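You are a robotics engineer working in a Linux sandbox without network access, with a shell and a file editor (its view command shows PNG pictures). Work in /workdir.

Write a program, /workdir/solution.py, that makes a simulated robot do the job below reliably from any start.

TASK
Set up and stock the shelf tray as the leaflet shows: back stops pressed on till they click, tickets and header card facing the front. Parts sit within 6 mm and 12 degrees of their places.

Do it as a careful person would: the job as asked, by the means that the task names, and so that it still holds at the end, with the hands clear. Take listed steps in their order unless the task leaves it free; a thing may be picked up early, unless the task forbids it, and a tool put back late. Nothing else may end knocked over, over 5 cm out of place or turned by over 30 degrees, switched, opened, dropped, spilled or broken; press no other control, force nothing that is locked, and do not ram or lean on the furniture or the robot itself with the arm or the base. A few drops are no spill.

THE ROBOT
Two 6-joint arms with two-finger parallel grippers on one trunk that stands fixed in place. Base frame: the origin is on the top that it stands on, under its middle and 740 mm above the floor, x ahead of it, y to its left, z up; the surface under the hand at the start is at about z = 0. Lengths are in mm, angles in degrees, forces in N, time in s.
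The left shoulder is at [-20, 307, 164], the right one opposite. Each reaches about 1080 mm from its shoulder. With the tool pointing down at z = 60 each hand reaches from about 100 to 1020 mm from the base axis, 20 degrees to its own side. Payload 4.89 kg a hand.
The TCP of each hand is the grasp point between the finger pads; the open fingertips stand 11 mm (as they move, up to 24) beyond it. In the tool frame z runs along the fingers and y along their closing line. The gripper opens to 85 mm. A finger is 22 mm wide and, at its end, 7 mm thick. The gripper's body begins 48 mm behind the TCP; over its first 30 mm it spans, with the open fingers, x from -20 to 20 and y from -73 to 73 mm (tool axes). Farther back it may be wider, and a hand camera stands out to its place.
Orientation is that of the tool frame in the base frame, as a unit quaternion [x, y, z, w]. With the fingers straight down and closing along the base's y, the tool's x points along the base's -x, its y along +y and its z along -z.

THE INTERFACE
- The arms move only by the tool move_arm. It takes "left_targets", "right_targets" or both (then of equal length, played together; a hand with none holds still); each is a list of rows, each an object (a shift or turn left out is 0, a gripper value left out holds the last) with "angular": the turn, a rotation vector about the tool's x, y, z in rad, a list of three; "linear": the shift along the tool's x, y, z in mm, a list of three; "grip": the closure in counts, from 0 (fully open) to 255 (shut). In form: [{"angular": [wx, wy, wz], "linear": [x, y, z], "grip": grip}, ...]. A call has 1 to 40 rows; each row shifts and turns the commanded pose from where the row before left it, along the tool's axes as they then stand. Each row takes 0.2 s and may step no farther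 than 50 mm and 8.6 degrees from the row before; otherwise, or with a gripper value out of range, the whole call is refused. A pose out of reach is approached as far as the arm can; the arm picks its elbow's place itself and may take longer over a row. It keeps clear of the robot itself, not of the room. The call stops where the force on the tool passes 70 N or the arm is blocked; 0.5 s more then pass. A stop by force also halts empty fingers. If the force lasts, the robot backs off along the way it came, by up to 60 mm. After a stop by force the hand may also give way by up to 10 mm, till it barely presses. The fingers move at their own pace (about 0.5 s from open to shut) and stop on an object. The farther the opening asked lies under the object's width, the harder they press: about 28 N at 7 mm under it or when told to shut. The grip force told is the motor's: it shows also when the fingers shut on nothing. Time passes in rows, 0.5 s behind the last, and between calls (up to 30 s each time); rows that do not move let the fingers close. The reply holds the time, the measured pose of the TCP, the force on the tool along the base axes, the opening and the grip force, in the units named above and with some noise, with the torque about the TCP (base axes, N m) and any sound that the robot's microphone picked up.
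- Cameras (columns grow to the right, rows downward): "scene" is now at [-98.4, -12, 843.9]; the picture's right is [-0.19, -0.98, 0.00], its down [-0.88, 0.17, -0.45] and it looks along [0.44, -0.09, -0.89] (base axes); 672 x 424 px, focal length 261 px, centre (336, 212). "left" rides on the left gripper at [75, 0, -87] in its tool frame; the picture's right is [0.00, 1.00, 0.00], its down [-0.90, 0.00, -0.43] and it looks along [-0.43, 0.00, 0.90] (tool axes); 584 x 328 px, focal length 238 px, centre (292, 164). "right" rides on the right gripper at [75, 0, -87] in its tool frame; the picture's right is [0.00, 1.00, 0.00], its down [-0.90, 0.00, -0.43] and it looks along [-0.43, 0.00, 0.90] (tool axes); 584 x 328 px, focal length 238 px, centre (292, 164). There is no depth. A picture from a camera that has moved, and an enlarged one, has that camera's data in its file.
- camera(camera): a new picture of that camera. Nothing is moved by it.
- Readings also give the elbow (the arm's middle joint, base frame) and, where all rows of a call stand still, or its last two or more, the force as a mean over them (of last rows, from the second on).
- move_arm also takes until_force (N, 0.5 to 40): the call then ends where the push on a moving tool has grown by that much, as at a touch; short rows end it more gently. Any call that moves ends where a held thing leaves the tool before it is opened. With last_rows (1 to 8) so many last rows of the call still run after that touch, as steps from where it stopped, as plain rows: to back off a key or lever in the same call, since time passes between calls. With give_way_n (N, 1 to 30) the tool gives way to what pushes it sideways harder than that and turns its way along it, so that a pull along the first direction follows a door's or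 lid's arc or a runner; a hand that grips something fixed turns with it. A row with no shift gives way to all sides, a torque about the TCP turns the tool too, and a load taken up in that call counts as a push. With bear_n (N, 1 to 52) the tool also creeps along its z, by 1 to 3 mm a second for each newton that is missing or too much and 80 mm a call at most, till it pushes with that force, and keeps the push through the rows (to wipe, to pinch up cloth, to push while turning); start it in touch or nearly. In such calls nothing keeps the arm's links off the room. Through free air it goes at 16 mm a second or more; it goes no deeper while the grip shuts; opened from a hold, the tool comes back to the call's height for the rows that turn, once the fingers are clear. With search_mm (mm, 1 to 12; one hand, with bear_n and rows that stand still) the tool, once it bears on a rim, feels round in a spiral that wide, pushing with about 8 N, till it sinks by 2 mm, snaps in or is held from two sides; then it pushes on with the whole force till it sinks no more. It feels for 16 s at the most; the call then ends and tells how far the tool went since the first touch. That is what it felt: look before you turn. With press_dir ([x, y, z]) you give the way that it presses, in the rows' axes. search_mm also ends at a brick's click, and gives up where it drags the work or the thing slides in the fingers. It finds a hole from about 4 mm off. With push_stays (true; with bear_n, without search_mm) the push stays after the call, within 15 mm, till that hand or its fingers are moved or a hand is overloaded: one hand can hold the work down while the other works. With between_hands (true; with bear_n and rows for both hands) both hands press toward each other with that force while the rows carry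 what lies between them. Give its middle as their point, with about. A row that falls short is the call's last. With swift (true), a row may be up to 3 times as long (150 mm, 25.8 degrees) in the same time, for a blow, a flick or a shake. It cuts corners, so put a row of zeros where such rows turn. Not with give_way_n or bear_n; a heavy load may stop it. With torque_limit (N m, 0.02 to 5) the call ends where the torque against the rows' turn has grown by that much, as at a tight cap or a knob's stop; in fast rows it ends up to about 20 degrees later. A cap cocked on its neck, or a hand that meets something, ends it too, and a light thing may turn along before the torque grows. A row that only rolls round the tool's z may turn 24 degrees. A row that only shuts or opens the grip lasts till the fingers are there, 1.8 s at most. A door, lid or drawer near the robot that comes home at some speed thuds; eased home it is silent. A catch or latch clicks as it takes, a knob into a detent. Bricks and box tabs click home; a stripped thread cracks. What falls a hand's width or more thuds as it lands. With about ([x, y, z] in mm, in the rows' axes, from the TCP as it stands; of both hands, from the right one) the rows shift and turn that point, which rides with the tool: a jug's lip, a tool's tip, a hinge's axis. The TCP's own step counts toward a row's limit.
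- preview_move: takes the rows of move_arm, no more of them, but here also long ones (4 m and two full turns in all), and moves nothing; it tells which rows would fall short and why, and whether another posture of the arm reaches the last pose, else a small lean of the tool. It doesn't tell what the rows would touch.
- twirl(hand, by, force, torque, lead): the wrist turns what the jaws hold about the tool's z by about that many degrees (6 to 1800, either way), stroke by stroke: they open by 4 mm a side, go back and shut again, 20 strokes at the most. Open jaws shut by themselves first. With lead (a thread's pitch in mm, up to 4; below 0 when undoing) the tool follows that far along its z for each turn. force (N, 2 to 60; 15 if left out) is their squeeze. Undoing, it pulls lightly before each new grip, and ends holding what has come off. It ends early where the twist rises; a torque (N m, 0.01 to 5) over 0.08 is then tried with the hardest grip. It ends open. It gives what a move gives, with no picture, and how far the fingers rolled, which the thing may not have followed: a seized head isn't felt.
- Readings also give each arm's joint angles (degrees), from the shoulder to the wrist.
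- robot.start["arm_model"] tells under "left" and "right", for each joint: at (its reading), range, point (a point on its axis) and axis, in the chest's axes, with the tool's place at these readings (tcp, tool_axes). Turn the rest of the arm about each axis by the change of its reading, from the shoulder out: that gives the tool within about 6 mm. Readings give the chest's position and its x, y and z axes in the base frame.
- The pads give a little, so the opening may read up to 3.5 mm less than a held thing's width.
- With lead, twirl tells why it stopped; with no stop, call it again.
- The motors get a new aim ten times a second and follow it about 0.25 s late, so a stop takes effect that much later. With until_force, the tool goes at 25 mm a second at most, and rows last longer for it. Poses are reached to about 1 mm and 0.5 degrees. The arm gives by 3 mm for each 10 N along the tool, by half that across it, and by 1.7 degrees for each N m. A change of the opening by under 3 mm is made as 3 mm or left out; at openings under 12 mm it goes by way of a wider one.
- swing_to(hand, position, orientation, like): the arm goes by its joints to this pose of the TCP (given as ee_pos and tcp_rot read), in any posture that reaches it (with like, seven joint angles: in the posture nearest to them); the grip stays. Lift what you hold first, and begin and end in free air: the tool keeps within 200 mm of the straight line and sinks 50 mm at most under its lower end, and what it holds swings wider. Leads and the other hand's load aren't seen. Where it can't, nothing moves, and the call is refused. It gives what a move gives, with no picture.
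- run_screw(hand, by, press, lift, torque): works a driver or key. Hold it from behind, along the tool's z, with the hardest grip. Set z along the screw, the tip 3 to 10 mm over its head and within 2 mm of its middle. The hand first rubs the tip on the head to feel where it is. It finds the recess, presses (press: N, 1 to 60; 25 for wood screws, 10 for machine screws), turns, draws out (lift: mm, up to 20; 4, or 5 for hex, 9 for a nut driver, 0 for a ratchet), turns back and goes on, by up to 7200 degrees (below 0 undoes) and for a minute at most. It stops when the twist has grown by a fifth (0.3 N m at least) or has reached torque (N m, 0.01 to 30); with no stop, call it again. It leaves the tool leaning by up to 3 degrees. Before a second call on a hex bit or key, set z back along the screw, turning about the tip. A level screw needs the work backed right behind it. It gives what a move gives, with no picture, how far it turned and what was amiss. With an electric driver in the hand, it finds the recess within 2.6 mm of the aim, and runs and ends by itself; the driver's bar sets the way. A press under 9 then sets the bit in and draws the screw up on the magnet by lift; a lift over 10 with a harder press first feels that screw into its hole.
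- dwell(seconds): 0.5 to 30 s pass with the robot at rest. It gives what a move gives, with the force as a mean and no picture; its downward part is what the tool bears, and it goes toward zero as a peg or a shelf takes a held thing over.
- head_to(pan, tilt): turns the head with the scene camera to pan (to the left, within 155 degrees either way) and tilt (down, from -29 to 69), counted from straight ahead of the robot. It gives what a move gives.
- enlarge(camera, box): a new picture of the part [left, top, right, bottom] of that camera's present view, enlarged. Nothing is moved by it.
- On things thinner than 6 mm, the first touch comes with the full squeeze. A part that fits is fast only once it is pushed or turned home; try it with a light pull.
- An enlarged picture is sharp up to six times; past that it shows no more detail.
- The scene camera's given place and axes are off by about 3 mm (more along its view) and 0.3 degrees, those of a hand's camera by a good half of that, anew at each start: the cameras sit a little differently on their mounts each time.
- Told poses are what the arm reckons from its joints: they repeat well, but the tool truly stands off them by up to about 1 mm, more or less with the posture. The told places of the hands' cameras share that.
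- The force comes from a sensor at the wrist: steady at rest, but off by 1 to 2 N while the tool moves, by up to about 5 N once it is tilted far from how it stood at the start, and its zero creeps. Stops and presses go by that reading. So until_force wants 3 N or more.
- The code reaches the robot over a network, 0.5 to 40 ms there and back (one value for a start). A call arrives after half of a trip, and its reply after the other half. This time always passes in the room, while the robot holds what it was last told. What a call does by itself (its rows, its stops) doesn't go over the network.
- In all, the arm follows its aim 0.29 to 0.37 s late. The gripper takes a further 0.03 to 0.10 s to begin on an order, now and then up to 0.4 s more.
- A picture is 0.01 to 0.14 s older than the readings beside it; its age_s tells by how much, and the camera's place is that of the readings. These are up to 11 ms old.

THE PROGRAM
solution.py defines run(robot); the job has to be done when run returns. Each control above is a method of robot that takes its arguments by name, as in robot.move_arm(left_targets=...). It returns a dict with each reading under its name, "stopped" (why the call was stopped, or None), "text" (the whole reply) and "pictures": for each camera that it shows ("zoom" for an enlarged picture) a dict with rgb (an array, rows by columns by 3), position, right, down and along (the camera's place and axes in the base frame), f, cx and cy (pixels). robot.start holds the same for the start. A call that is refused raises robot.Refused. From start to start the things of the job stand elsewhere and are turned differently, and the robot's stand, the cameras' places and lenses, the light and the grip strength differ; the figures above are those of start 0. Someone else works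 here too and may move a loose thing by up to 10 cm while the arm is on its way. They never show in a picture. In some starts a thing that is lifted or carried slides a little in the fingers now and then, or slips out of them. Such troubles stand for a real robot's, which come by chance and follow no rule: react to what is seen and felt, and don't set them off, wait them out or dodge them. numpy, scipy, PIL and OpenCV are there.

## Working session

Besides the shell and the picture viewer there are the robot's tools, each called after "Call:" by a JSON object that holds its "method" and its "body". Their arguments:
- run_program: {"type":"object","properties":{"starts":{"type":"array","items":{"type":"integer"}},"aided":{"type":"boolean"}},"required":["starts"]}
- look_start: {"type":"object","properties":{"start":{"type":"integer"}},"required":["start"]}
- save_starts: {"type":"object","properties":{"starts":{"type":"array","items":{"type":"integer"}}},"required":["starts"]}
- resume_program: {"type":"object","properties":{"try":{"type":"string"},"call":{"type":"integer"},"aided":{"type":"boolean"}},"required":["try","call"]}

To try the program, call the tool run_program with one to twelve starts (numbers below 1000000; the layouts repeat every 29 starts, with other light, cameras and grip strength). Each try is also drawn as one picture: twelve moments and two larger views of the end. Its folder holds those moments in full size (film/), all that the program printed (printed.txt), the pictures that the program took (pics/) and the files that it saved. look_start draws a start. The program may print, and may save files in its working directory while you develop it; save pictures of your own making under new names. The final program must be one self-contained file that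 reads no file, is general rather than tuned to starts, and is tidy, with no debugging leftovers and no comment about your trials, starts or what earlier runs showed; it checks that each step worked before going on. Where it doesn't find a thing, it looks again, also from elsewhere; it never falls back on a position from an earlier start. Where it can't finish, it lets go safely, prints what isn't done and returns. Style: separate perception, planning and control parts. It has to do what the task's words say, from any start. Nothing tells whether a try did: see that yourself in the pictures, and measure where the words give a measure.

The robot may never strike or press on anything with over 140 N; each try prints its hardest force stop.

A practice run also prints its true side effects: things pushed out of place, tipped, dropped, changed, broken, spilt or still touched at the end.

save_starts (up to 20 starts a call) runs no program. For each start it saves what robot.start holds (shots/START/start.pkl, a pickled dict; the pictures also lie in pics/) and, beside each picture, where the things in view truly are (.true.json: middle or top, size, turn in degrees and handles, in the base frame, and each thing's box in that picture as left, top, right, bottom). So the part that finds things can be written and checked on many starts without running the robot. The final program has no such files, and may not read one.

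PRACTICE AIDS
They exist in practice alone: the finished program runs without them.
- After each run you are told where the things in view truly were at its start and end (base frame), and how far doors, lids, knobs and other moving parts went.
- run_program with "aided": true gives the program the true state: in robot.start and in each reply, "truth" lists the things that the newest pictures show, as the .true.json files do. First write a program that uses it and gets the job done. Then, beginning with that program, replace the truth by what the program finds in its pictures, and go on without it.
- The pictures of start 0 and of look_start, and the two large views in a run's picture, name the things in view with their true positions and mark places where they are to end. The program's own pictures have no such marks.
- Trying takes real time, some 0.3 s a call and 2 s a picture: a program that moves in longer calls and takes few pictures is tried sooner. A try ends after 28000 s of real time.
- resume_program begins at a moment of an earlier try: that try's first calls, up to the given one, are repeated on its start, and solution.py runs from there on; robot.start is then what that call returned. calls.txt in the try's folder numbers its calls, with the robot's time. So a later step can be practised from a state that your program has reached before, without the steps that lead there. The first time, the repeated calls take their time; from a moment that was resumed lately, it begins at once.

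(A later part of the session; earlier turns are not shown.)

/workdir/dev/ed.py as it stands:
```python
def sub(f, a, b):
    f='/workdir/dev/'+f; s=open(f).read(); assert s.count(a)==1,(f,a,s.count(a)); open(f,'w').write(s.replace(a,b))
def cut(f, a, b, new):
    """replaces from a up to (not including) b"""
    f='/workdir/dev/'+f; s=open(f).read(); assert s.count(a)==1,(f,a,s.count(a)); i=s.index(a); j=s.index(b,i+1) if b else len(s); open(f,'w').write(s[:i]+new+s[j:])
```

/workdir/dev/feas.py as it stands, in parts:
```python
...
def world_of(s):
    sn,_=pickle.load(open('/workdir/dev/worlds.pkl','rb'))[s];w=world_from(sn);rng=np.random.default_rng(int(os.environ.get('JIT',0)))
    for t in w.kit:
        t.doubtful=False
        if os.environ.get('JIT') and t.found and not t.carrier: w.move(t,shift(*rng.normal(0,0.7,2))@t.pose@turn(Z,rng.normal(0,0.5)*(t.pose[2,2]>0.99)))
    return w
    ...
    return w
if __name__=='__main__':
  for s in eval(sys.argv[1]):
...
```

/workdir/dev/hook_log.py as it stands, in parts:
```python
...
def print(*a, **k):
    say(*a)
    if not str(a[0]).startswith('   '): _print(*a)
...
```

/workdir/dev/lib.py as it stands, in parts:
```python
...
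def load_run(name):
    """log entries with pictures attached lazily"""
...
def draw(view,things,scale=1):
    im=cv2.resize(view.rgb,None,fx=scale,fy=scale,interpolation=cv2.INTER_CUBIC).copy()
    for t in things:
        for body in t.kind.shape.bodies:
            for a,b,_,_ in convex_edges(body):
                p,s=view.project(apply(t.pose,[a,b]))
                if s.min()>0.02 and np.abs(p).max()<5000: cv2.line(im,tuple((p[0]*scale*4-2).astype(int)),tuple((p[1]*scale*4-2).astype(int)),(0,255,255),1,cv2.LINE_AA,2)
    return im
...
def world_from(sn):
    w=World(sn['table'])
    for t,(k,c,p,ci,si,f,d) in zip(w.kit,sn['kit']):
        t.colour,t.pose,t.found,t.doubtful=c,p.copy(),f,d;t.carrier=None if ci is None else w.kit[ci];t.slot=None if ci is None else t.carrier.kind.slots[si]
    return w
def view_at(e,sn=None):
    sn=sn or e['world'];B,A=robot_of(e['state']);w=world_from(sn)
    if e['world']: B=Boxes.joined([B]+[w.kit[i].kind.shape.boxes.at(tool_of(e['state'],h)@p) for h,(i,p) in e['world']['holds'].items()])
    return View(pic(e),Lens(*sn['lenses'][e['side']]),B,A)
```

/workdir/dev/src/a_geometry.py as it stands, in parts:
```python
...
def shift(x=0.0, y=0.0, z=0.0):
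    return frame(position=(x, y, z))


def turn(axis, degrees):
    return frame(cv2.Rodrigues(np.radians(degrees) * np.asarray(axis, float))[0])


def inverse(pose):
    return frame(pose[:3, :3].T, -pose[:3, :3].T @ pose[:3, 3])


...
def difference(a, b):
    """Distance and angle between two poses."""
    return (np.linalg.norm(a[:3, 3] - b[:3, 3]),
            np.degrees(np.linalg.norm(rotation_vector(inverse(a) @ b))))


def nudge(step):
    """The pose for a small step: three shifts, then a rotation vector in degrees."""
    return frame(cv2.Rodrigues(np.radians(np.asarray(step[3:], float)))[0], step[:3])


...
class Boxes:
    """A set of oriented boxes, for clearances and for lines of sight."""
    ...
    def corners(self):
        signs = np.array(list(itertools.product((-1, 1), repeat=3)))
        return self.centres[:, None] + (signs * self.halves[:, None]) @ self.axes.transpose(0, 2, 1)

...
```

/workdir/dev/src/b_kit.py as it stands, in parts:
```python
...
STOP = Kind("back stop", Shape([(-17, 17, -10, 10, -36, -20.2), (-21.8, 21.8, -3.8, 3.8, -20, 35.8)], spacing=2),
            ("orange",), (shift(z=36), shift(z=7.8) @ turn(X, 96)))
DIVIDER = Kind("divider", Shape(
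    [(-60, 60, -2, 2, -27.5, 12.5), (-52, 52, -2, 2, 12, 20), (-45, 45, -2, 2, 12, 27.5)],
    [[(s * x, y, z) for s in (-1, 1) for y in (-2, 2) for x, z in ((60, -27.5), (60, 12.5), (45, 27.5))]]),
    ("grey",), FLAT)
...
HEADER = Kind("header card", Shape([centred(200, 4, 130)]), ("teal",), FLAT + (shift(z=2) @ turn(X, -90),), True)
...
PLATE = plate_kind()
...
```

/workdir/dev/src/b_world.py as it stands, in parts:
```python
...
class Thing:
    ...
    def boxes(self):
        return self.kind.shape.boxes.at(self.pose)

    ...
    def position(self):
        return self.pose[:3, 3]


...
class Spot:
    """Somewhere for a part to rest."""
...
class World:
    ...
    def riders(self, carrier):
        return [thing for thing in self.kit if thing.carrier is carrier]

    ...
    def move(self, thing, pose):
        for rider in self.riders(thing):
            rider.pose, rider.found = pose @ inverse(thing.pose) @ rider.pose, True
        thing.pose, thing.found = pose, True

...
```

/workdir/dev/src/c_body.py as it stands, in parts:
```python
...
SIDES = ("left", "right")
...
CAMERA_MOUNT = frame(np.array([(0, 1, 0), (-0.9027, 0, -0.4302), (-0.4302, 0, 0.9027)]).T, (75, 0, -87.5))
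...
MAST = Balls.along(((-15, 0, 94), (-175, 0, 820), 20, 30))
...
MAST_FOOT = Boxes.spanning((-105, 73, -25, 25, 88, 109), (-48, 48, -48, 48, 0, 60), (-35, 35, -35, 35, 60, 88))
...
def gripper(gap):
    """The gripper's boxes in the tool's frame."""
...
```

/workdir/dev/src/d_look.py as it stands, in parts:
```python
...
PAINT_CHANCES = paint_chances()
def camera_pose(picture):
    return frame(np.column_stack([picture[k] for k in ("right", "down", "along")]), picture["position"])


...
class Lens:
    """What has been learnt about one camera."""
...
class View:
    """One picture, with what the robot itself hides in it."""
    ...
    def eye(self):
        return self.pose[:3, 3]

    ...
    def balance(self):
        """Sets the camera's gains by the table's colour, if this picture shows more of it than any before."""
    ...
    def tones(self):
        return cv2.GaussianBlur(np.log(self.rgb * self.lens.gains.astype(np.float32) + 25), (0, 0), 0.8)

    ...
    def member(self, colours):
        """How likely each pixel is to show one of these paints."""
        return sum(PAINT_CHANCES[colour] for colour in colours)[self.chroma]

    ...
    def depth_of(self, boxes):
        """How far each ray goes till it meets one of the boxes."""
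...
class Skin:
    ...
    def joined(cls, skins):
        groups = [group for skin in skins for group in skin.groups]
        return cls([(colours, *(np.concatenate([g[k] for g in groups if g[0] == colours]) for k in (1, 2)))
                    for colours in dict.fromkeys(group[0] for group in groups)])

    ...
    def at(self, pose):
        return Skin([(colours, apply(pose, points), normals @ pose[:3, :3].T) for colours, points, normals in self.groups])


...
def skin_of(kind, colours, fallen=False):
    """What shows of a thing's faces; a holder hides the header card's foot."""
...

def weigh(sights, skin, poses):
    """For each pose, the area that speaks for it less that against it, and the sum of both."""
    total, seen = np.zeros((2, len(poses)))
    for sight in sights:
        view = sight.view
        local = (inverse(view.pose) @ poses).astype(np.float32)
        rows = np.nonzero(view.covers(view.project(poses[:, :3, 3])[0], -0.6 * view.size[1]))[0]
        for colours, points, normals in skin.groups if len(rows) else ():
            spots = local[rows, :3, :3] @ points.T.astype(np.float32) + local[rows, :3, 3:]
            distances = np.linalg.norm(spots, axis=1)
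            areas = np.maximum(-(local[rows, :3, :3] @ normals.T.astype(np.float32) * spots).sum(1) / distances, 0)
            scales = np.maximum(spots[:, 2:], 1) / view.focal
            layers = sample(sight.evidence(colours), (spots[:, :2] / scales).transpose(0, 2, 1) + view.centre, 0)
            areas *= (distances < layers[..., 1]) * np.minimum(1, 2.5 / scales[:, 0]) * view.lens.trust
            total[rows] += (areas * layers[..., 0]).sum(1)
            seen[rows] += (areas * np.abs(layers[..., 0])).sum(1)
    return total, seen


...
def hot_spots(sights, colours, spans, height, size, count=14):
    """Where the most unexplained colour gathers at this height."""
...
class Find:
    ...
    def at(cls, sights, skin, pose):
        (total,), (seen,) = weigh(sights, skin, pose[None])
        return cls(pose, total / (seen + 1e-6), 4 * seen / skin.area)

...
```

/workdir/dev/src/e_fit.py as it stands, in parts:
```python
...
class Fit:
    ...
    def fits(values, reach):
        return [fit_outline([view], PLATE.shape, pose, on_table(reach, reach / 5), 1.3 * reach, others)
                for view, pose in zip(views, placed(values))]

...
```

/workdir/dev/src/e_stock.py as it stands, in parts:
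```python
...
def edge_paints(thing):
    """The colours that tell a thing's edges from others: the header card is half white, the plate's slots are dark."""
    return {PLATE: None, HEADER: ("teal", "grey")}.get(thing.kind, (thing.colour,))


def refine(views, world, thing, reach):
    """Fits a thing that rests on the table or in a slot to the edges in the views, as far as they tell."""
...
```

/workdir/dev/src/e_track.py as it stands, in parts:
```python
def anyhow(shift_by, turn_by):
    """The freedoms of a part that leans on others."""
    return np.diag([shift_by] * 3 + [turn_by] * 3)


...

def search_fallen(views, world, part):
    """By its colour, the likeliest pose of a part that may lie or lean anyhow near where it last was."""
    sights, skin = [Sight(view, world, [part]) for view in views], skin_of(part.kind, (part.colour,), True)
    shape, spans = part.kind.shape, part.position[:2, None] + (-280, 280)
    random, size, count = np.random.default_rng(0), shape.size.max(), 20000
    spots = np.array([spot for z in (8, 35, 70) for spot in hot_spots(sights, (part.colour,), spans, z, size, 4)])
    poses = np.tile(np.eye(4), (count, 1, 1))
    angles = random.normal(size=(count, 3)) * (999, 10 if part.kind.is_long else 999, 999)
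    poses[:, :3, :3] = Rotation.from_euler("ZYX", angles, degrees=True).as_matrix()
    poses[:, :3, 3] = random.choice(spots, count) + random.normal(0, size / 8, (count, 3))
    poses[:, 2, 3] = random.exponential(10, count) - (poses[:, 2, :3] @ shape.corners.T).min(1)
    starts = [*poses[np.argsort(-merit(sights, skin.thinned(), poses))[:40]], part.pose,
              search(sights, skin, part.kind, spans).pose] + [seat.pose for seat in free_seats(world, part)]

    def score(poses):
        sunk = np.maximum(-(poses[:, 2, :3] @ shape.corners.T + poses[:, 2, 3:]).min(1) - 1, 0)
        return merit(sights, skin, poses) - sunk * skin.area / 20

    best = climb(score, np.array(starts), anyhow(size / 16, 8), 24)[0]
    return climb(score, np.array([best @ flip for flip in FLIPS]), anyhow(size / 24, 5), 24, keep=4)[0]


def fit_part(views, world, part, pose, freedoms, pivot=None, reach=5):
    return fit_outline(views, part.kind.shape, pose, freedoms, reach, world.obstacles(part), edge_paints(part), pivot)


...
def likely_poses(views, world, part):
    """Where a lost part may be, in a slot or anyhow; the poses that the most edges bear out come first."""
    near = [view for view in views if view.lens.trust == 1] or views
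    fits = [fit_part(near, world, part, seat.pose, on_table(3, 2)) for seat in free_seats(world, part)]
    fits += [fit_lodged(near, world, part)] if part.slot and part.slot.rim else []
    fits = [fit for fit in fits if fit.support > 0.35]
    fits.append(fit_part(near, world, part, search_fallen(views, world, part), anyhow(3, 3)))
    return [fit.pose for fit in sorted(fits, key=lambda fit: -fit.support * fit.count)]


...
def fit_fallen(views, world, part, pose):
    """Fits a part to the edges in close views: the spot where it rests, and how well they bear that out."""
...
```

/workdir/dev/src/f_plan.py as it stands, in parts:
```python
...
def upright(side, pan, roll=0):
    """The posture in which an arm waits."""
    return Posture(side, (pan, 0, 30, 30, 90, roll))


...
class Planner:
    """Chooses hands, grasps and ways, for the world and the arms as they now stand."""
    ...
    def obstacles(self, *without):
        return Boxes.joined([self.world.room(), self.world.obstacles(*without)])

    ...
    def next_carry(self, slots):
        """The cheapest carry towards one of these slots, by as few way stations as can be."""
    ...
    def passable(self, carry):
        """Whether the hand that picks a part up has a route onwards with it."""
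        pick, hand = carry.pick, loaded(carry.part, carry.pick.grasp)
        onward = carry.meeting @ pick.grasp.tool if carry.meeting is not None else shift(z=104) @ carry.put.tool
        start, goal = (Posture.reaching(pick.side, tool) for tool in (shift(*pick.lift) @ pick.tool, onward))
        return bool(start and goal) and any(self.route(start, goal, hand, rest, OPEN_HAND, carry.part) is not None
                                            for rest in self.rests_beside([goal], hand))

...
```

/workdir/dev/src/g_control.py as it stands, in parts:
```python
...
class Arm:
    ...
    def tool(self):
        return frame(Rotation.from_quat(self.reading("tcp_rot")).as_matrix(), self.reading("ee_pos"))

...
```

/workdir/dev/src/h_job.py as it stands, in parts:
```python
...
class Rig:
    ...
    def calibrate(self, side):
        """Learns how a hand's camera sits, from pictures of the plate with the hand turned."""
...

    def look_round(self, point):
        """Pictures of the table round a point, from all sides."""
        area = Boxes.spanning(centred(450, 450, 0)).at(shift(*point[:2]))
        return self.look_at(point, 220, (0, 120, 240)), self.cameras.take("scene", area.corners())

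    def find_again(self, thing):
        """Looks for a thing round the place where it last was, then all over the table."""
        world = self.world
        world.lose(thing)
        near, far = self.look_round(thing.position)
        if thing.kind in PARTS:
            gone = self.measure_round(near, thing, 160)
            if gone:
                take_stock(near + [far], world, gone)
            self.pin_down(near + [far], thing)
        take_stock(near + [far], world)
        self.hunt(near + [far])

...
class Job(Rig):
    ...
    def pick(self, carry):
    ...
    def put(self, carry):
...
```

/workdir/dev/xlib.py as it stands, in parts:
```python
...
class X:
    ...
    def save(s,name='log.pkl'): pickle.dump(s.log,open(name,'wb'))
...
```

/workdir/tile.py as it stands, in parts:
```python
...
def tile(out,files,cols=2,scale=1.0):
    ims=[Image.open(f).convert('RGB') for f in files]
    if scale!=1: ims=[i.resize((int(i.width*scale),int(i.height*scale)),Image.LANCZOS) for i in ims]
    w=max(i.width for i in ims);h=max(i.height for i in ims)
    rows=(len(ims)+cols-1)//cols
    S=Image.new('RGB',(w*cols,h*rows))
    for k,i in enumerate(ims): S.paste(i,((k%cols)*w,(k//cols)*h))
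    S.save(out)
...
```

```bash
cd /workdir/dev; sed -n 112,135p src/d_look.py; sed -n 96,104p src/b_kit.py; cat > t22.py <<'E'
from lib import *
D='/workdir/runs/055_start301/pics/'
def load(f):
    p=json.load(open(D+f+'.json'));p={k:np.array(v) if isinstance(v,list) else v for k,v in p.items()};p['rgb']=np.array(Image.open(D+f+'.png').convert('RGB'));return p
LL=Lens()
def view(f):
    p=load(f);tool=camera_pose(p)@inverse(CAMERA_MOUNT)
    return View(p,LL,Boxes.joined([MAST_FOOT,gripper(85).at(tool)]),MAST)
near=[view(f) for f in ('197_left','199_left','201_left')]
for v in near: v.balance()
close=[view(f) for f in ('204_zoom','206_zoom','209_zoom')]
from feas import world_of
w=world_of(301%29)
fit=refine(near,w,w.plate,6);w.move(w.plate,fit.pose)
stops=[p for p in w.kit if p.kind is STOP];divs=[p for p in w.kit if p.kind is DIVIDER]
for p,q in list(zip(stops,PLATE.slots[:3]))+list(zip(divs,PLATE.slots[3:6])): vars(p).update(vars(Spot(w.plate.pose@q.seat,w.plate,q)))
part=divs[3];vars(part).update(vars(Spot(shift(170,55,110)@turn(Z,-88))),found=False)
if __name__=='__main__':
    print(fit.support,[p.position.round() for p in divs])
    for pose in likely_poses(near,w,part): print(pose[:3,3].round(),pose[:3,2].round(2))
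    ims=[np.hstack([v.rgb,np.repeat((255*v.member(['grey']))[...,None],3,2).astype(np.uint8),np.repeat(np.clip((v.tones.mean(2)-4.4)*200,0,255)[...,None],3,2).astype(np.uint8)]) for v in near]
    Image.fromarray(np.vstack(ims)).resize((1314,738)).save('/tmp/m.png')
E
python3 t22.py
```

```text
        return (np.clip(cells, 0, CHROMA_CELLS - 1) @ (CHROMA_CELLS, 1)).astype(np.uint16)

    def member(self, colours):
        """How likely each pixel is to show one of these paints."""
        return sum(PAINT_CHANCES[colour] for colour in colours)[self.chroma]

    def rays(self):
        """Directions through every other pixel, in the camera's axes."""
        pixels = np.stack(np.meshgrid(*(np.arange(1, size, 2) for size in self.size)), -1)
        return unit(np.dstack([(pixels - self.centre) / self.focal, np.ones(pixels.shape[:2])])).astype(np.float32)

    def depth_of(self, boxes):
        """How far each ray goes till it meets one of the boxes."""
        depth = np.full(self.rays.shape[:2], FAR, np.float32)
        boxes = boxes.at(inverse(self.pose))
        for corners, centre, axes, half in zip(boxes.corners(), boxes.centres, boxes.axes, boxes.halves):
            if corners[:, 2].max() < 5:
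                continue
            pixels = (corners[:, :2] / np.maximum(corners[:, 2:], 1) * self.focal + self.centre) / 2
            (left, top), (right, bottom) = np.clip([pixels.min(0), pixels.max(0) + 1], 0, self.size).astype(int)
            rays = (self.rays[top:bottom, left:right] @ axes.astype(np.float32) + 1e-9).transpose(2, 0, 1)
            a, b = ((centre @ axes + sign * half).astype(np.float32)[:, None, None] / rays for sign in (-1, 1))
            enter, leave = np.minimum(a, b).max(0), np.maximum(a, b).min(0)
             + row(CARTON, -33, 0, (-1, 0, 1)) + row(TICKET, -85.6, 8, (-1, 0, 1)) + row(HEADER, 84, 24))
    boxes, lines = [Boxes.spanning(footed(270, 190, PLATE_TOP))], []
    for slot in slots:
        if slot.kind is STOP:
            boxes.append(Boxes.spanning(footed(*POST)).at(slot.floor))
        elif slot.kind is not CARTON:
            wall, mouth = (4, 4.1) if slot.kind is HEADER else (3, 3.7)
            boxes.append(slot_walls(slot, (0.5, 0.5), wall))
            half = slot.kind.shape.size[0] / 2 + 0.5
0.48607047320739727 [array([385.,  63.,  40.]), array([311.,  60.,  40.]), array([237.,  57.,  40.]), array([170.,  55., 110.])]
[ 55. 380.  20.] [-0.04 -0.74 -0.67]
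```

View /tmp/m.png

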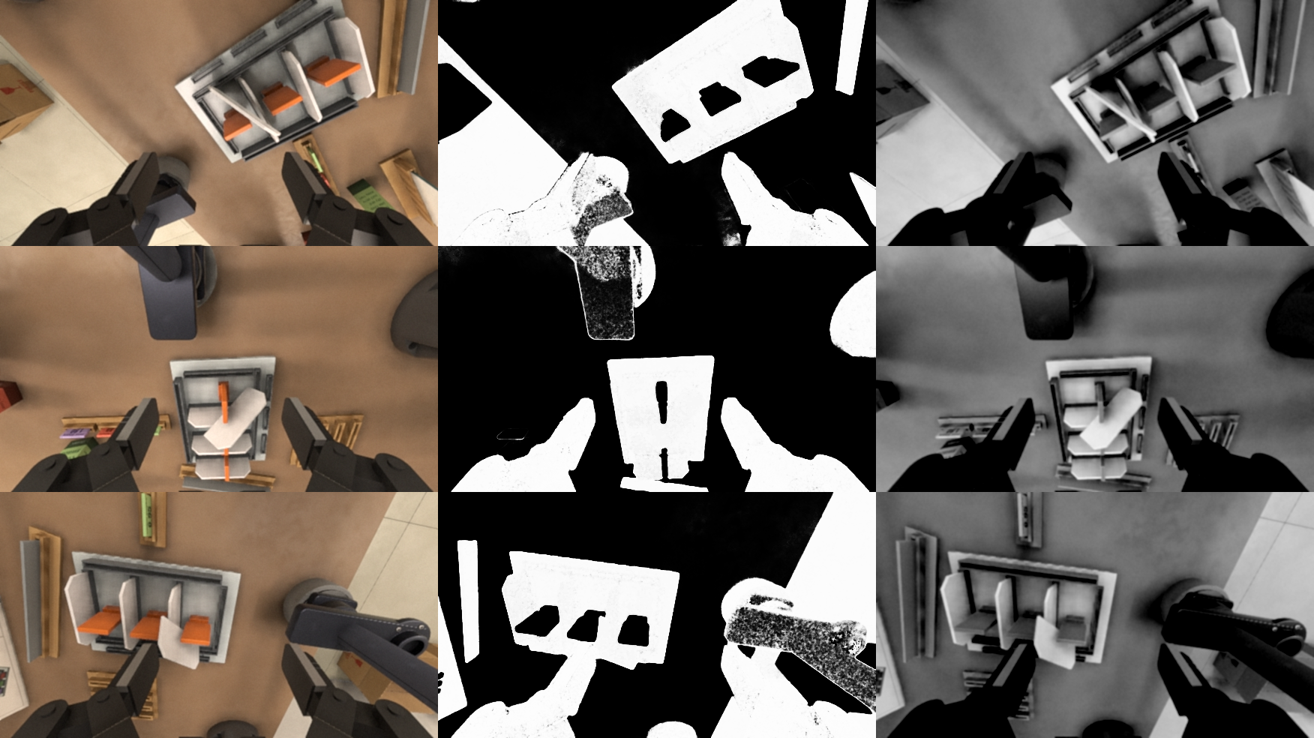

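```bash
cd /workdir/dev; python3 - <<'E'
from ed import *
sub('src/d_look.py','''def weigh(sights, skin, poses):''','''class TraySight(Sight):
    """For a divider on the tray: both are grey, but it shows pale against the dark rails and the back stops."""

    def __init__(self, view, world, without=()):
        super().__init__(view, world, without)
        plate = world.plate
        dark = Boxes.joined([plate.boxes[1:]] + [part.boxes for part in world.riders(plate) if part.kind is STOP])
        self.dark = cv2.erode((view.depth_of(dark) < self.depth - 7).astype(np.float32), np.ones((2, 2), np.uint8))

    def evidence(self, colours):
        if colours not in self.images:
            layers, pale = super().evidence(colours), np.clip(5 * (self.view.tones.mean(2) - 4.75), 0, 1)
            layers[..., 0] += self.view.member(colours) * (pale * cv2.resize(self.dark, tuple(self.view.size)) - (1 - pale))
        return self.images[colours]


def weigh(sights, skin, poses):''')
cut('src/e_track.py','def search_fallen(views, world, part):','''    starts = [*poses[np.argsort''','''def search_fallen(views, world, part, on_tray=False):
    """By its colour, the likeliest pose of a part that may lie or lean anyhow near where it last was, or on the tray."""
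    sights = [(TraySight if on_tray else Sight)(view, world, [part]) for view in views]
    skin, shape = skin_of(part.kind, (part.colour,), True), part.kind.shape
    spans = world.plate.position[:2, None] + (-150, 150) if on_tray else part.position[:2, None] + (-280, 280)
    random, size, count = np.random.default_rng(0), shape.size.max(), 20000
    spots = np.array([spot for z in (8, 35, 70) for spot in hot_spots(sights, (part.colour,), spans, z, size, 4)])
    poses = np.tile(np.eye(4), (count, 1, 1))
    angles = random.normal(size=(count, 3)) * (999, 10 if part.kind.is_long and not on_tray else 999, 999)
    poses[:, :3, :3] = Rotation.from_euler("ZYX", angles, degrees=True).as_matrix()
    poses[:, :3, 3] = random.choice(spots, count) + random.normal(0, size / 8, (count, 3))
    lowest = random.uniform(10, 60, count) if on_tray else random.exponential(10, count)
    poses[:, 2, 3] = lowest - (poses[:, 2, :3] @ shape.corners.T).min(1)
''')
sub('src/e_track.py','''    fits = [fit for fit in fits if fit.support > 0.35]
''','''    fits = [fit for fit in fits if fit.support > 0.35]
    if part.kind is DIVIDER and world.plate.found and difference(part.pose, world.plate.pose)[0] < 350:
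        fits.append(fit_part(near, world, part, search_fallen(near, world, part, True), anyhow(3, 3)))
''')
E
grep -n "is_long" src/b_kit.py -A2; cat > t23.py <<'E'
from t22 import *
t=time.time()
pose=search_fallen(near,w,part,True);print(pose[:3,3].round(),pose[:3,2].round(2),pose[:3,1].round(2),time.time()-t)
for pose in likely_poses(near,w,part):
    sp,sup=fit_fallen(near,w,part,pose);print(pose[:3,3].round(),'->',sp.pose[:3,3].round(),sp.pose[:3,2].round(2),round(sup,2))
    sp2,sup=fit_fallen(close,w,part,pose);print('  close',sp2.pose[:3,3].round(),sp2.pose[:3,2].round(2),round(sup,2))
    if np.linalg.norm(pose[:2,3]-(217,84))<60: best=Thing(DIVIDER,'grey',pose)
S=[TraySight(v,w,[part]) for v in near]
ims=[np.hstack([draw(v,[best] if 'best' in dir() else []),np.repeat(np.clip(128+127*s.evidence(('grey',))[...,:1],0,255),3,2).astype(np.uint8)]) for v,s in zip(near,S)]
Image.fromarray(np.vstack(ims)).resize((876,738)).save('/tmp/m.png')
E
python3 t23.py
```

```text
39:    def is_long(self):
40-        return self.shape.size[0] > 100
41-
[216.  86.  70.] [-0.2   0.58  0.79] [-0.87 -0.47  0.12] 0.500885009765625
[218.  85.  71.] -> [218.  85.  71.] [-0.15  0.58  0.8 ] 0.34
  close [218.  85.  71.] [-0.15  0.59  0.79] 0.3
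[ 55. 380.  20.] -> [ 61. 367.  19.] [-0.11 -0.7  -0.71] 0.21
  close [ 55. 380.  20.] [-0.04 -0.74 -0.67] 0.0
```

View /tmp/m.png

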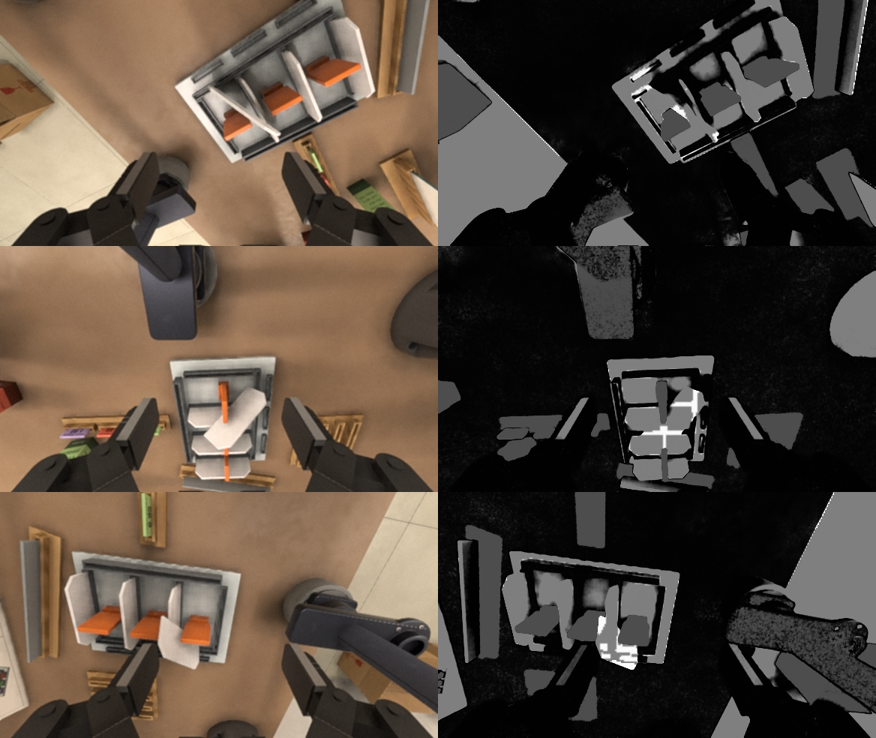

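```bash
cd /workdir/dev; ls ../runs/055_start301/pics/*.png | xargs -n1 basename | head -36 | tr '\n' ' ' | sed 's/.png//g'; echo; sed -n 1,58p src/e_fit.py
```

```text
000_left 000_right 000_scene 004_left 006_left 009_left 013_right 015_right 018_right 019_scene 020_zoom 021_zoom 022_zoom 023_zoom 024_zoom 025_zoom 029_left 032_left 035_left 039_right 042_right 045_right 049_left 052_left 054_left 057_left 061_right 064_right 066_right 069_right 073_left 074_zoom 080_left 091_right 092_zoom 098_right 


class EdgeScan:
    """Looks across the visible edges of a shape in one view for edges in the picture."""

    def __init__(self, view, shape, pose, reach, others, member=None):
        line, spin = shape.outline, pose[:3, :3].T
        points = apply(pose, line.points)
        sight = unit(view.eye - points)
        facing = [(n @ spin * sight).sum(1) > 0.02 for n in (line.one, line.other)]
        pixels, _ = view.project(points)
        keep = np.nonzero((facing[0] | facing[1]) & view.covers(pixels))[0]
        solid = Boxes.joined([shape.boxes.grown(-0.25).at(pose), view.blockers, others])
        keep = keep[~(solid.hide(points[keep], view.eye) | view.arms.hide(points[keep], view.eye))]
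        self.view, self.count = view, len(keep)
        self.local, self.points = line.points[keep], points[keep]
        if not self.count:
            return
        self.pixels, self.scale = view.project(self.points)
        along = unit(view.project(self.points + line.tangents[keep] @ spin)[0] - self.pixels)
        outward = view.project(self.points + (line.one + line.other)[keep] @ spin)[0] - self.pixels
        across = along[:, ::-1] * (1, -1)
        self.across = across * np.where((across * outward).sum(1) < 0, -1, 1)[:, None]
        self.step = 0.5 * np.median(self.scale)
        half = int(np.ceil(reach / self.step)) + 4
        self.offsets = np.arange(-half, half + 1) * self.step
        spots = self.pixels[:, None] + self.across[:, None] * (self.offsets / self.scale[:, None])[..., None]
        tones = sum(sample(view.tones, spots + k * along[:, None]) for k in (-1.5, 0, 1.5)) / 3
        slope = np.linalg.norm(np.gradient(tones, axis=1), axis=2) * 2
        before, after = np.roll(slope, 1, 1), np.roll(slope, -1, 1)
        self.strength = slope ** 2 / (slope ** 2 + 0.035 ** 2) * ((slope >= before) & (slope > after))
        self.strength[:, [0, -1]] = 0
        self.peaks = self.offsets + self.step * np.clip(
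            0.5 * (before - after) / (before - 2 * slope + after - 1e-9), -0.5, 0.5)
        if member is not None:
            fits = sample(member, spots)
            inner, outer = np.roll(fits, 4, 1), np.roll(fits, -4, 1)
            crease = (facing[0] & facing[1])[keep, None]
            self.strength *= inner * np.where(crease, 0.6 * outer, 1 - 0.6 * outer)

    def motion(self, points):
        """How far across the edges (mm) the scan's points have gone if they now lie there."""
        return ((self.view.project(points)[0] - self.pixels) * self.across).sum(1) * self.scale

    def response(self, blur):
        """Nearness to an edge of the picture, at each offset."""
        spread = max(blur, 2 * self.step) / self.step
        taps = np.arange(-int(2 * spread) - 1, int(2 * spread) + 2)
        shape = np.exp(-0.5 * (taps / spread) ** 2)
        return np.max([w * np.roll(self.strength, k, 1) for k, w in zip(taps, shape)], 0)

    def nearest(self, expected, width):
        """Offset and weight of the likeliest edge near the expected offsets."""
        width = max(width, 2 * self.step)
        weights = self.strength * np.exp(-0.5 * ((self.peaks - expected[:, None]) / width) ** 2)
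        rows, best = np.arange(self.count), weights.argmax(1)
        return self.peaks[rows, best], weights[rows, best]
xargs: basename: terminated by signal 13
```

```bash
cd /workdir/dev; python3 - <<'E'
from ed import *
sub('src/d_look.py','''        """How likely each pixel is to show one of these paints."""
        return sum(PAINT_CHANCES[colour] for colour in colours)[self.chroma]
''','''        """How likely each pixel is to show one of these paints; pale is a light grey."""
        if colours == ("pale",):
            return self.member(["grey"]) * np.clip(5 * (self.tones.mean(2) - 4.75), 0, 1)
        return sum(PAINT_CHANCES[colour] for colour in colours)[self.chroma]
''')
sub('src/d_look.py','''            layers, pale = super().evidence(colours), np.clip(5 * (self.view.tones.mean(2) - 4.75), 0, 1)
            layers[..., 0] += self.view.member(colours) * (pale * cv2.resize(self.dark, tuple(self.view.size)) - (1 - pale))
''','''            layers, pale = super().evidence(colours), self.view.member(("pale",))
            layers[..., 0] += pale * cv2.resize(self.dark, tuple(self.view.size)) - (self.view.member(colours) - pale)
''')
sub('src/e_stock.py','''    return {PLATE: None, HEADER: ("teal", "grey")}.get(thing.kind, (thing.colour,))
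''','''    if thing.kind is DIVIDER and not thing.carrier:
        return ("pale",)
    return {PLATE: None, HEADER: ("teal", "grey")}.get(thing.kind, (thing.colour,))
''')
sub('t22.py','''fit=refine(near''','''cal=[view(f) for f in ('049_left','052_left','054_left','057_left')]
LL.error=calibrate(cal,w.plate.pose,w.obstacles(w.plate))[0]
for v in near+close: v.pose=v.told@nudge(LL.error)
fit=refine(near''')
E
cat > t23.py <<'E'
from t22 import *
print('plate',fit.support)
for pose in likely_poses(near,w,part):
    sp,sup=fit_fallen(near,w,part,pose);print(pose[:3,3].round(),'->',sp.pose[:3,3].round(),sp.pose[:3,2].round(2),round(sup,2))
    sp2,sup=fit_fallen(close,w,part,pose);print('  close',sp2.pose[:3,3].round(),sp2.pose[:3,2].round(2),round(sup,2))
    if sup>0.35: best=sp
print('wrong fits',[round(fit_fallen(near,w,part,w.plate.pose@shift(*np.random.default_rng(i).uniform((-100,-60,20),(60,60,70)))@turn(Z,i*50)@turn(X,i*30))[1],2) for i in range(8)])
vars(part).update(vars(best),found=True)
P=Planner(w,{h:upright(h,0) for h in SIDES});t=time.time();c=P.next_carry(PLATE.slots[6:7])
print(c and (c.pick.side,c.put.side,c.cost,c.pick.tool[:3,2].round(2),c.pick.lift,c.spot.carrier and c.spot.carrier.name,P.passable(c)),time.time()-t)
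E
python3 t23.py; grep -l "fallen divider" ../runs/0[2-5]*/trace.txt | tr '\n' ' '
```

```text
plate 0.5285970932471042
[218.  84.  70.] -> [218.  84.  70.] [-0.15  0.58  0.8 ] 0.45
  close [218.  85.  69.] [-0.15  0.58  0.8 ] 0.47
[ 55. 380.  22.] -> [ 60. 374.  13.] [0.14 0.76 0.64] 0.0
  close [ 55. 380.  22.] [-0.06 -0.68 -0.73] 0.0
wrong fits [np.float64(0.12), np.float64(0.11), np.float64(0.16), np.float64(0.11), np.float64(0.11), np.float64(0.08), np.float64(0.14), np.float64(0.14)]
('right', 'right', np.float64(4.504119337840903), array([ 0.15, -0.58, -0.8 ]), array([ 4.13239595,  2.11044259, 29.63898338]), 'plate', True) 1.1157350540161133
../runs/020_start1/trace.txt ../runs/021_start7/trace.txt ../runs/028_start10/trace.txt ../runs/028_start12/trace.txt ../runs/028_start8/trace.txt ../runs/031_start78/trace.txt ../runs/032_start10/trace.txt ../runs/036_start147/trace.txt ../runs/037_start163/trace.txt ../runs/037_start169/trace.txt ../runs/052_start175/trace.txt ../runs/052_start180/trace.txt 
```

```bash
cd /workdir/dev; cat > t24.py <<'E'
from lib import *
for name in sys.argv[1:]:
    try:
        R=load_run(name);P=R['pics'];i=0
        old=[l.split('fallen divider')[1].strip() for l in open(f'../runs/{name}/trace.txt') if 'fallen divider' in l]
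        print(name,'OLD',[(o[2:o.index(']')+1],o[-4:]) for o in old[:3]])
        n=0
        while i<len(P) and n<2:
            if 'look_round' not in P[i]['tag']: i+=1;continue
            j=i
            while j<len(P) and 'look_round' in P[j]['tag']: j+=1
            k=j
            while k<len(P) and k<j+3 and 'pin_down' in P[k]['tag']: k+=1
            w=world_from(P[i]['world']);lost=[p for p in w.kit if p.kind is DIVIDER and not p.found and (not p.carrier or p.carrier.found)]
            if lost and k>j:
                views=[view_at(e) for e in P[i:j]];close=[view_at(e) for e in P[j:k]]
                for pose in likely_poses(views,w,lost[0])[:2]:
                    sp,sup=fit_fallen(close,w,lost[0],pose);print('   new',sp.pose[:3,3].round(),sp.carrier and sp.carrier.name,round(sup,2))
                n+=1
            i=k
    except Exception as e: print(name,'ERR',repr(e)[:80])
E
export OMP_NUM_THREADS=1; (timeout 200 python3 t24.py 028_start10 028_start12 028_start8 031_start78 > /tmp/a.txt 2>&1 &  timeout 200 python3 t24.py 032_start10 036_start147 037_start163 037_start169 > /tmp/b.txt 2>&1; wait); cat /tmp/a.txt /tmp/b.txt | cut -c1-170
```

```text
028_start10 OLD [('[177.1 183.5  35.5]', '0.66'), ('[278.7  45.2  54.2]', '0.18'), ('[  11.6 -222.4   73.2]', '0.01')]
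   new [177. 183.  35.] divider holder 0.65
   new [277.  27.  14.] None 0.07
   new [278.  45.  53.] None 0.48
   new [278.  45.  53.] None 0.48
028_start12 OLD [('[265.1 118.7  35.5]', '0.62')]
   new [265. 119.  35.] divider holder 0.6
   new [265. 119.  35.] divider holder 0.6
028_start8 OLD [('[393.9 323.3   2. ]', '0.46'), ('[172.8 261.2  37.7]', '0.23')]
   new [394. 323.   2.] None 0.41
   new [394. 323.   2.] None 0.41
   new [174. 251.  45.] None 0.48
   new [173. 253.  45.] None 0.39
031_start78 OLD [('[190.5  72.6  45.7]', '0.48')]
   new [191.  73.  46.] None 0.48
   new [190.  73.  46.] None 0.42
032_start10 OLD [('[105.4 289.4  14.4]', '0.29')]
   new [108. 291.  18.] None 0.73
036_start147 OLD [('[357.1 269.1  35.5]', '0.67')]
   new [357. 269.  35.] divider holder 0.62
   new [668. 208.  27.] None 0.0
037_start163 OLD [('[ 337.3 -110.7   39.5]', '0.48')]
   new [ 337. -111.   39.] plate 0.6
   new [ 337. -111.   39.] plate 0.6
037_start169 OLD [('[331.4 295.5  35.5]', '0.61')]
   new [331. 296.  35.] divider holder 0.55
   new [414.  21.   2.] None 0.0
```

```bash
cd /workdir/dev; ls; ls src; cat build.sh; wc -l src/*; grep -n "def slide" -A75 src/h_job.py
```

```text
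allfeas.sh
build.sh
c1.py
c2.py
c3.py
cal.py
colours.pkl
d1.py
d2.py
diag.py
dims.py
e1.py
e2.py
e3.py
e4.py
e5.py
e6.py
e7.py
ed.py
errs.py
f3.py
faces.py
faces2.py
fallen.py
feas.py
hook_drop.py
hook_log.py
hook_probe.py
hook_probe2.py
hook_truth.py
hook_x.py
hook_y.py
insp.py
insp_show.py
j1.py
judge.py
lib.py
m1.py
m2.py
m3.py
mc.py
mkresume.py
old
ortho.py
p.sh
pl.py
pr.py
r1.py
r2.py
r3.py
r4.py
r5.py
s1.py
s2.py
s3.py
sh1.py
sh2.py
show.py
snap
src
sum.py
t14.py
t16.py
t17.py
t18.py
t19.py
t2.py
t20.py
t21.py
t22.py
t23.py
t24.py
t3.py
t4.py
t5.py
t6.py
t7.py
t_plate.py
top.py
tr.sh
tt.py
v1.py
v2.py
why.py
worlds.pkl
xlib.py
a_geometry.py
b_kit.py
b_world.py
c_body.py
d_look.py
e_fit.py
e_stock.py
e_track.py
f_grasp.py
f_plan.py
g_control.py
h_job.py
#!/bin/bash
cd /workdir/dev; cat src/*.py "$@" > ../solution.py; python3 -m py_compile ../solution.py && wc -l ../solution.py
   178 src/a_geometry.py
   121 src/b_kit.py
   104 src/b_world.py
   151 src/c_body.py
   363 src/d_look.py
   159 src/e_fit.py
    89 src/e_stock.py
   164 src/e_track.py
   151 src/f_grasp.py
   506 src/f_plan.py
   180 src/g_control.py
   508 src/h_job.py
  2674 total
375:    def slide(self, slide):
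376-        """Sets the fingertips on a lying part and draws it along. A card may end near the edge, so it is measured first."""
377-        arm, part, way = self.arms[slide.side], slide.part, -slide.tool[:3, 2]
378-        self.travel(arm.side, along(way, 90) @ slide.tool, slide.rests, slide.gap)
379-        if part.kind is HEADER and not self.measure([self.cameras.take(arm.side)], part, 5):
380-            self.retry(slide, part)
381-            raise Setback(f"the {part.name} wasn't where it had been")
382-        if not arm.feel(along(way, 15) @ slide.tool, way, 6) and arm.feel(along(way, -5) @ slide.tool, way, 4, 2):
383-            arm.play(paced([arm.aim, slide.motion @ arm.aim], 8, 3), bear_n=7, press_dir=(-arm.aim[2, :3]).tolist())
384-            arm.aim, part.pose = arm.tool, slide.motion @ part.pose
385-        else:
386-            self.barred.append((arm.side, slide.tool))
387-        with contextlib.suppress(Setback):
388-            arm.go(arm.aim @ shift(z=-60))
389-        self.find_again(part)
390-
391-    def scoop(self, part, tools):
392-        """Gets a finger under a flat card's edge, raises that, and shuts the hand on the card's faces."""
393-        arm, (over, beside, under, raised, clear) = self.arms["right"], tools
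394-        self.travel(arm.side, over, gap=OPEN)
395-        try:
396-            if arm.feel(beside, Z, 6) or arm.play(paced([beside, under], 4, 3), until_force=6):
397-                raise Setback(f"the fingers didn't get under the {part.name}")
398-            arm.go(raised, 4)
399-            grasp = min((grasp for grasp in top_grasps(part.kind) if grasp.tool[2, 2] < -0.999),
400-                        key=lambda grasp: difference(part.pose @ grasp.tool, raised)[1])
401-            part.pose = raised @ inverse(grasp.tool)
402-            arm.take_hold(part, grasp)
403-        except Setback:
404-            arm.set_gap(OPEN)
405-            arm.follow([[arm.aim, beside, over] if arm.aim[2, 3] < under[2, 3] + 5 else [arm.aim, clear]], step=10)
406-            self.find_again(part)
407-            raise
408-        arm.go(clear, 8)
409-
410-    def work_free(self, kind):
411-        """Does something about a lying part of this kind that no hand gets at; tells whether there was anything to do."""
412-        if any(arm.hold for arm in self.arms.values()):
413-            return False
414-        planner = self.planner()
415-        for part in [part for part in self.world.loose_parts if part.kind is kind and abs(part.pose[2, 2]) < 0.7]:
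416-            scoop = planner.scoop(part, part.pose)
417-            slide = None if scoop else planner.slide(part)
418-            if scoop:
419-                self.scoop(part, scoop)
420-            elif slide:
421-                self.slide(slide)
422-            if scoop or slide:
423-                return True
424-        return False
425-
426-    def inspect(self, slots):
427-        """Looks at the parts in these slots with each hand, from front and back; tells whether all is well."""
428-        world, plate, views = self.world, self.world.plate, []
429-        for side, turns in zip(SIDES, ((50, 230), (130, 310))):
430-            own = self.look_from(side, plate.position, 200, heading(plate.pose) + np.array(turns))
431-            if self.measure(own, plate, 4):
432-                self.sightings[side] = plate.pose
433-            views += own
434-        shown = registered(views, world)
435-        if views and not shown:
436-            self.find_again(plate)
437-            return False
438-        for part in [part for part in world.riders(plate) if part.slot in slots]:
439-            fit = fit_seated(shown, world, part)
440-            if fit.count > 40 and fit.support < 0.26:
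441-                self.find_again(part)
442-            elif fit.count > 40:
443-                part.pose = fit.pose
444-        return not world.open_slots(slots)
445-
446-    def prepare(self, kind):
447-        """Finds what is lost, calibrates what can be by now, and looks at the parts of this kind that are in doubt."""
448-        for thing in self.world.missing:
449-            if not thing.found and thing.position.any() and thing.kind is not STOCK_BOX:
450-                self.find_again(thing)
```

```bash
cd /workdir/dev; cat ed.py; diff -ru snap/v055 src | head -200
```

```text
def sub(f, a, b):
    f='/workdir/dev/'+f; s=open(f).read(); assert s.count(a)==1,(f,a,s.count(a)); open(f,'w').write(s.replace(a,b))
def cut(f, a, b, new):
    """replaces from a up to (not including) b"""
    f='/workdir/dev/'+f; s=open(f).read(); assert s.count(a)==1,(f,a,s.count(a)); i=s.index(a); j=s.index(b,i+1) if b else len(s); open(f,'w').write(s[:i]+new+s[j:])
diff -ru snap/v055/d_look.py src/d_look.py
--- snap/v055/d_look.py	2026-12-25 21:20:00.050016385 +0000
+++ src/d_look.py	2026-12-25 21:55:00.565074623 +0000
@@ -112,7 +112,9 @@
         return (np.clip(cells, 0, CHROMA_CELLS - 1) @ (CHROMA_CELLS, 1)).astype(np.uint16)
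 
     def member(self, colours):
-        """How likely each pixel is to show one of these paints."""
+        """How likely each pixel is to show one of these paints; pale is a light grey."""
+        if colours == ("pale",):
+            return self.member(["grey"]) * np.clip(5 * (self.tones.mean(2) - 4.75), 0, 1)
         return sum(PAINT_CHANCES[colour] for colour in colours)[self.chroma]
 
@@ -248,6 +250,22 @@
         return self.images[colours]
 
 
+class TraySight(Sight):
+    """For a divider on the tray: both are grey, but it shows pale against the dark rails and the back stops."""
+
+    def __init__(self, view, world, without=()):
+        super().__init__(view, world, without)
+        plate = world.plate
+        dark = Boxes.joined([plate.boxes[1:]] + [part.boxes for part in world.riders(plate) if part.kind is STOP])
+        self.dark = cv2.erode((view.depth_of(dark) < self.depth - 7).astype(np.float32), np.ones((2, 2), np.uint8))
+
+    def evidence(self, colours):
+        if colours not in self.images:
+            layers, pale = super().evidence(colours), self.view.member(("pale",))
+            layers[..., 0] += pale * cv2.resize(self.dark, tuple(self.view.size)) - (self.view.member(colours) - pale)
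+        return self.images[colours]
+
+
 def weigh(sights, skin, poses):
     """For each pose, the area that speaks for it less that against it, and the sum of both."""
     total, seen = np.zeros((2, len(poses)))
diff -ru snap/v055/e_stock.py src/e_stock.py
--- snap/v055/e_stock.py	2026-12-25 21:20:00.049959055 +0000
+++ src/e_stock.py	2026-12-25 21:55:00.565234853 +0000
@@ -12,6 +12,8 @@
 
 def edge_paints(thing):
     """The colours that tell a thing's edges from others: the header card is half white, the plate's slots are dark."""
+    if thing.kind is DIVIDER and not thing.carrier:
+        return ("pale",)
     return {PLATE: None, HEADER: ("teal", "grey")}.get(thing.kind, (thing.colour,))
 
 
diff -ru snap/v055/e_track.py src/e_track.py
--- snap/v055/e_track.py	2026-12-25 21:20:00.050042612 +0000
+++ src/e_track.py	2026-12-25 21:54:08.565385023 +0000
@@ -17,17 +17,19 @@
             if slot is part.slot or slot.kind is part.kind is not STOP and not world.sitting_in(slot)]
 
 
-def search_fallen(views, world, part):
-    """By its colour, the likeliest pose of a part that may lie or lean anyhow near where it last was."""
-    sights, skin = [Sight(view, world, [part]) for view in views], skin_of(part.kind, (part.colour,), True)
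-    shape, spans = part.kind.shape, part.position[:2, None] + (-280, 280)
+def search_fallen(views, world, part, on_tray=False):
+    """By its colour, the likeliest pose of a part that may lie or lean anyhow near where it last was, or on the tray."""
+    sights = [(TraySight if on_tray else Sight)(view, world, [part]) for view in views]
+    skin, shape = skin_of(part.kind, (part.colour,), True), part.kind.shape
+    spans = world.plate.position[:2, None] + (-150, 150) if on_tray else part.position[:2, None] + (-280, 280)
     random, size, count = np.random.default_rng(0), shape.size.max(), 20000
     spots = np.array([spot for z in (8, 35, 70) for spot in hot_spots(sights, (part.colour,), spans, z, size, 4)])
     poses = np.tile(np.eye(4), (count, 1, 1))
-    angles = random.normal(size=(count, 3)) * (999, 10 if part.kind.is_long else 999, 999)
+    angles = random.normal(size=(count, 3)) * (999, 10 if part.kind.is_long and not on_tray else 999, 999)
     poses[:, :3, :3] = Rotation.from_euler("ZYX", angles, degrees=True).as_matrix()
     poses[:, :3, 3] = random.choice(spots, count) + random.normal(0, size / 8, (count, 3))
-    poses[:, 2, 3] = random.exponential(10, count) - (poses[:, 2, :3] @ shape.corners.T).min(1)
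+    lowest = random.uniform(10, 60, count) if on_tray else random.exponential(10, count)
+    poses[:, 2, 3] = lowest - (poses[:, 2, :3] @ shape.corners.T).min(1)
     starts = [*poses[np.argsort(-merit(sights, skin.thinned(), poses))[:40]], part.pose,
               search(sights, skin, part.kind, spans).pose] + [seat.pose for seat in free_seats(world, part)]
 
@@ -76,6 +78,8 @@
     fits = [fit_part(near, world, part, seat.pose, on_table(3, 2)) for seat in free_seats(world, part)]
     fits += [fit_lodged(near, world, part)] if part.slot and part.slot.rim else []
     fits = [fit for fit in fits if fit.support > 0.35]
+    if part.kind is DIVIDER and world.plate.found and difference(part.pose, world.plate.pose)[0] < 350:
+        fits.append(fit_part(near, world, part, search_fallen(near, world, part, True), anyhow(3, 3)))
     fits.append(fit_part(near, world, part, search_fallen(views, world, part), anyhow(3, 3)))
     return [fit.pose for fit in sorted(fits, key=lambda fit: -fit.support * fit.count)]
 
```

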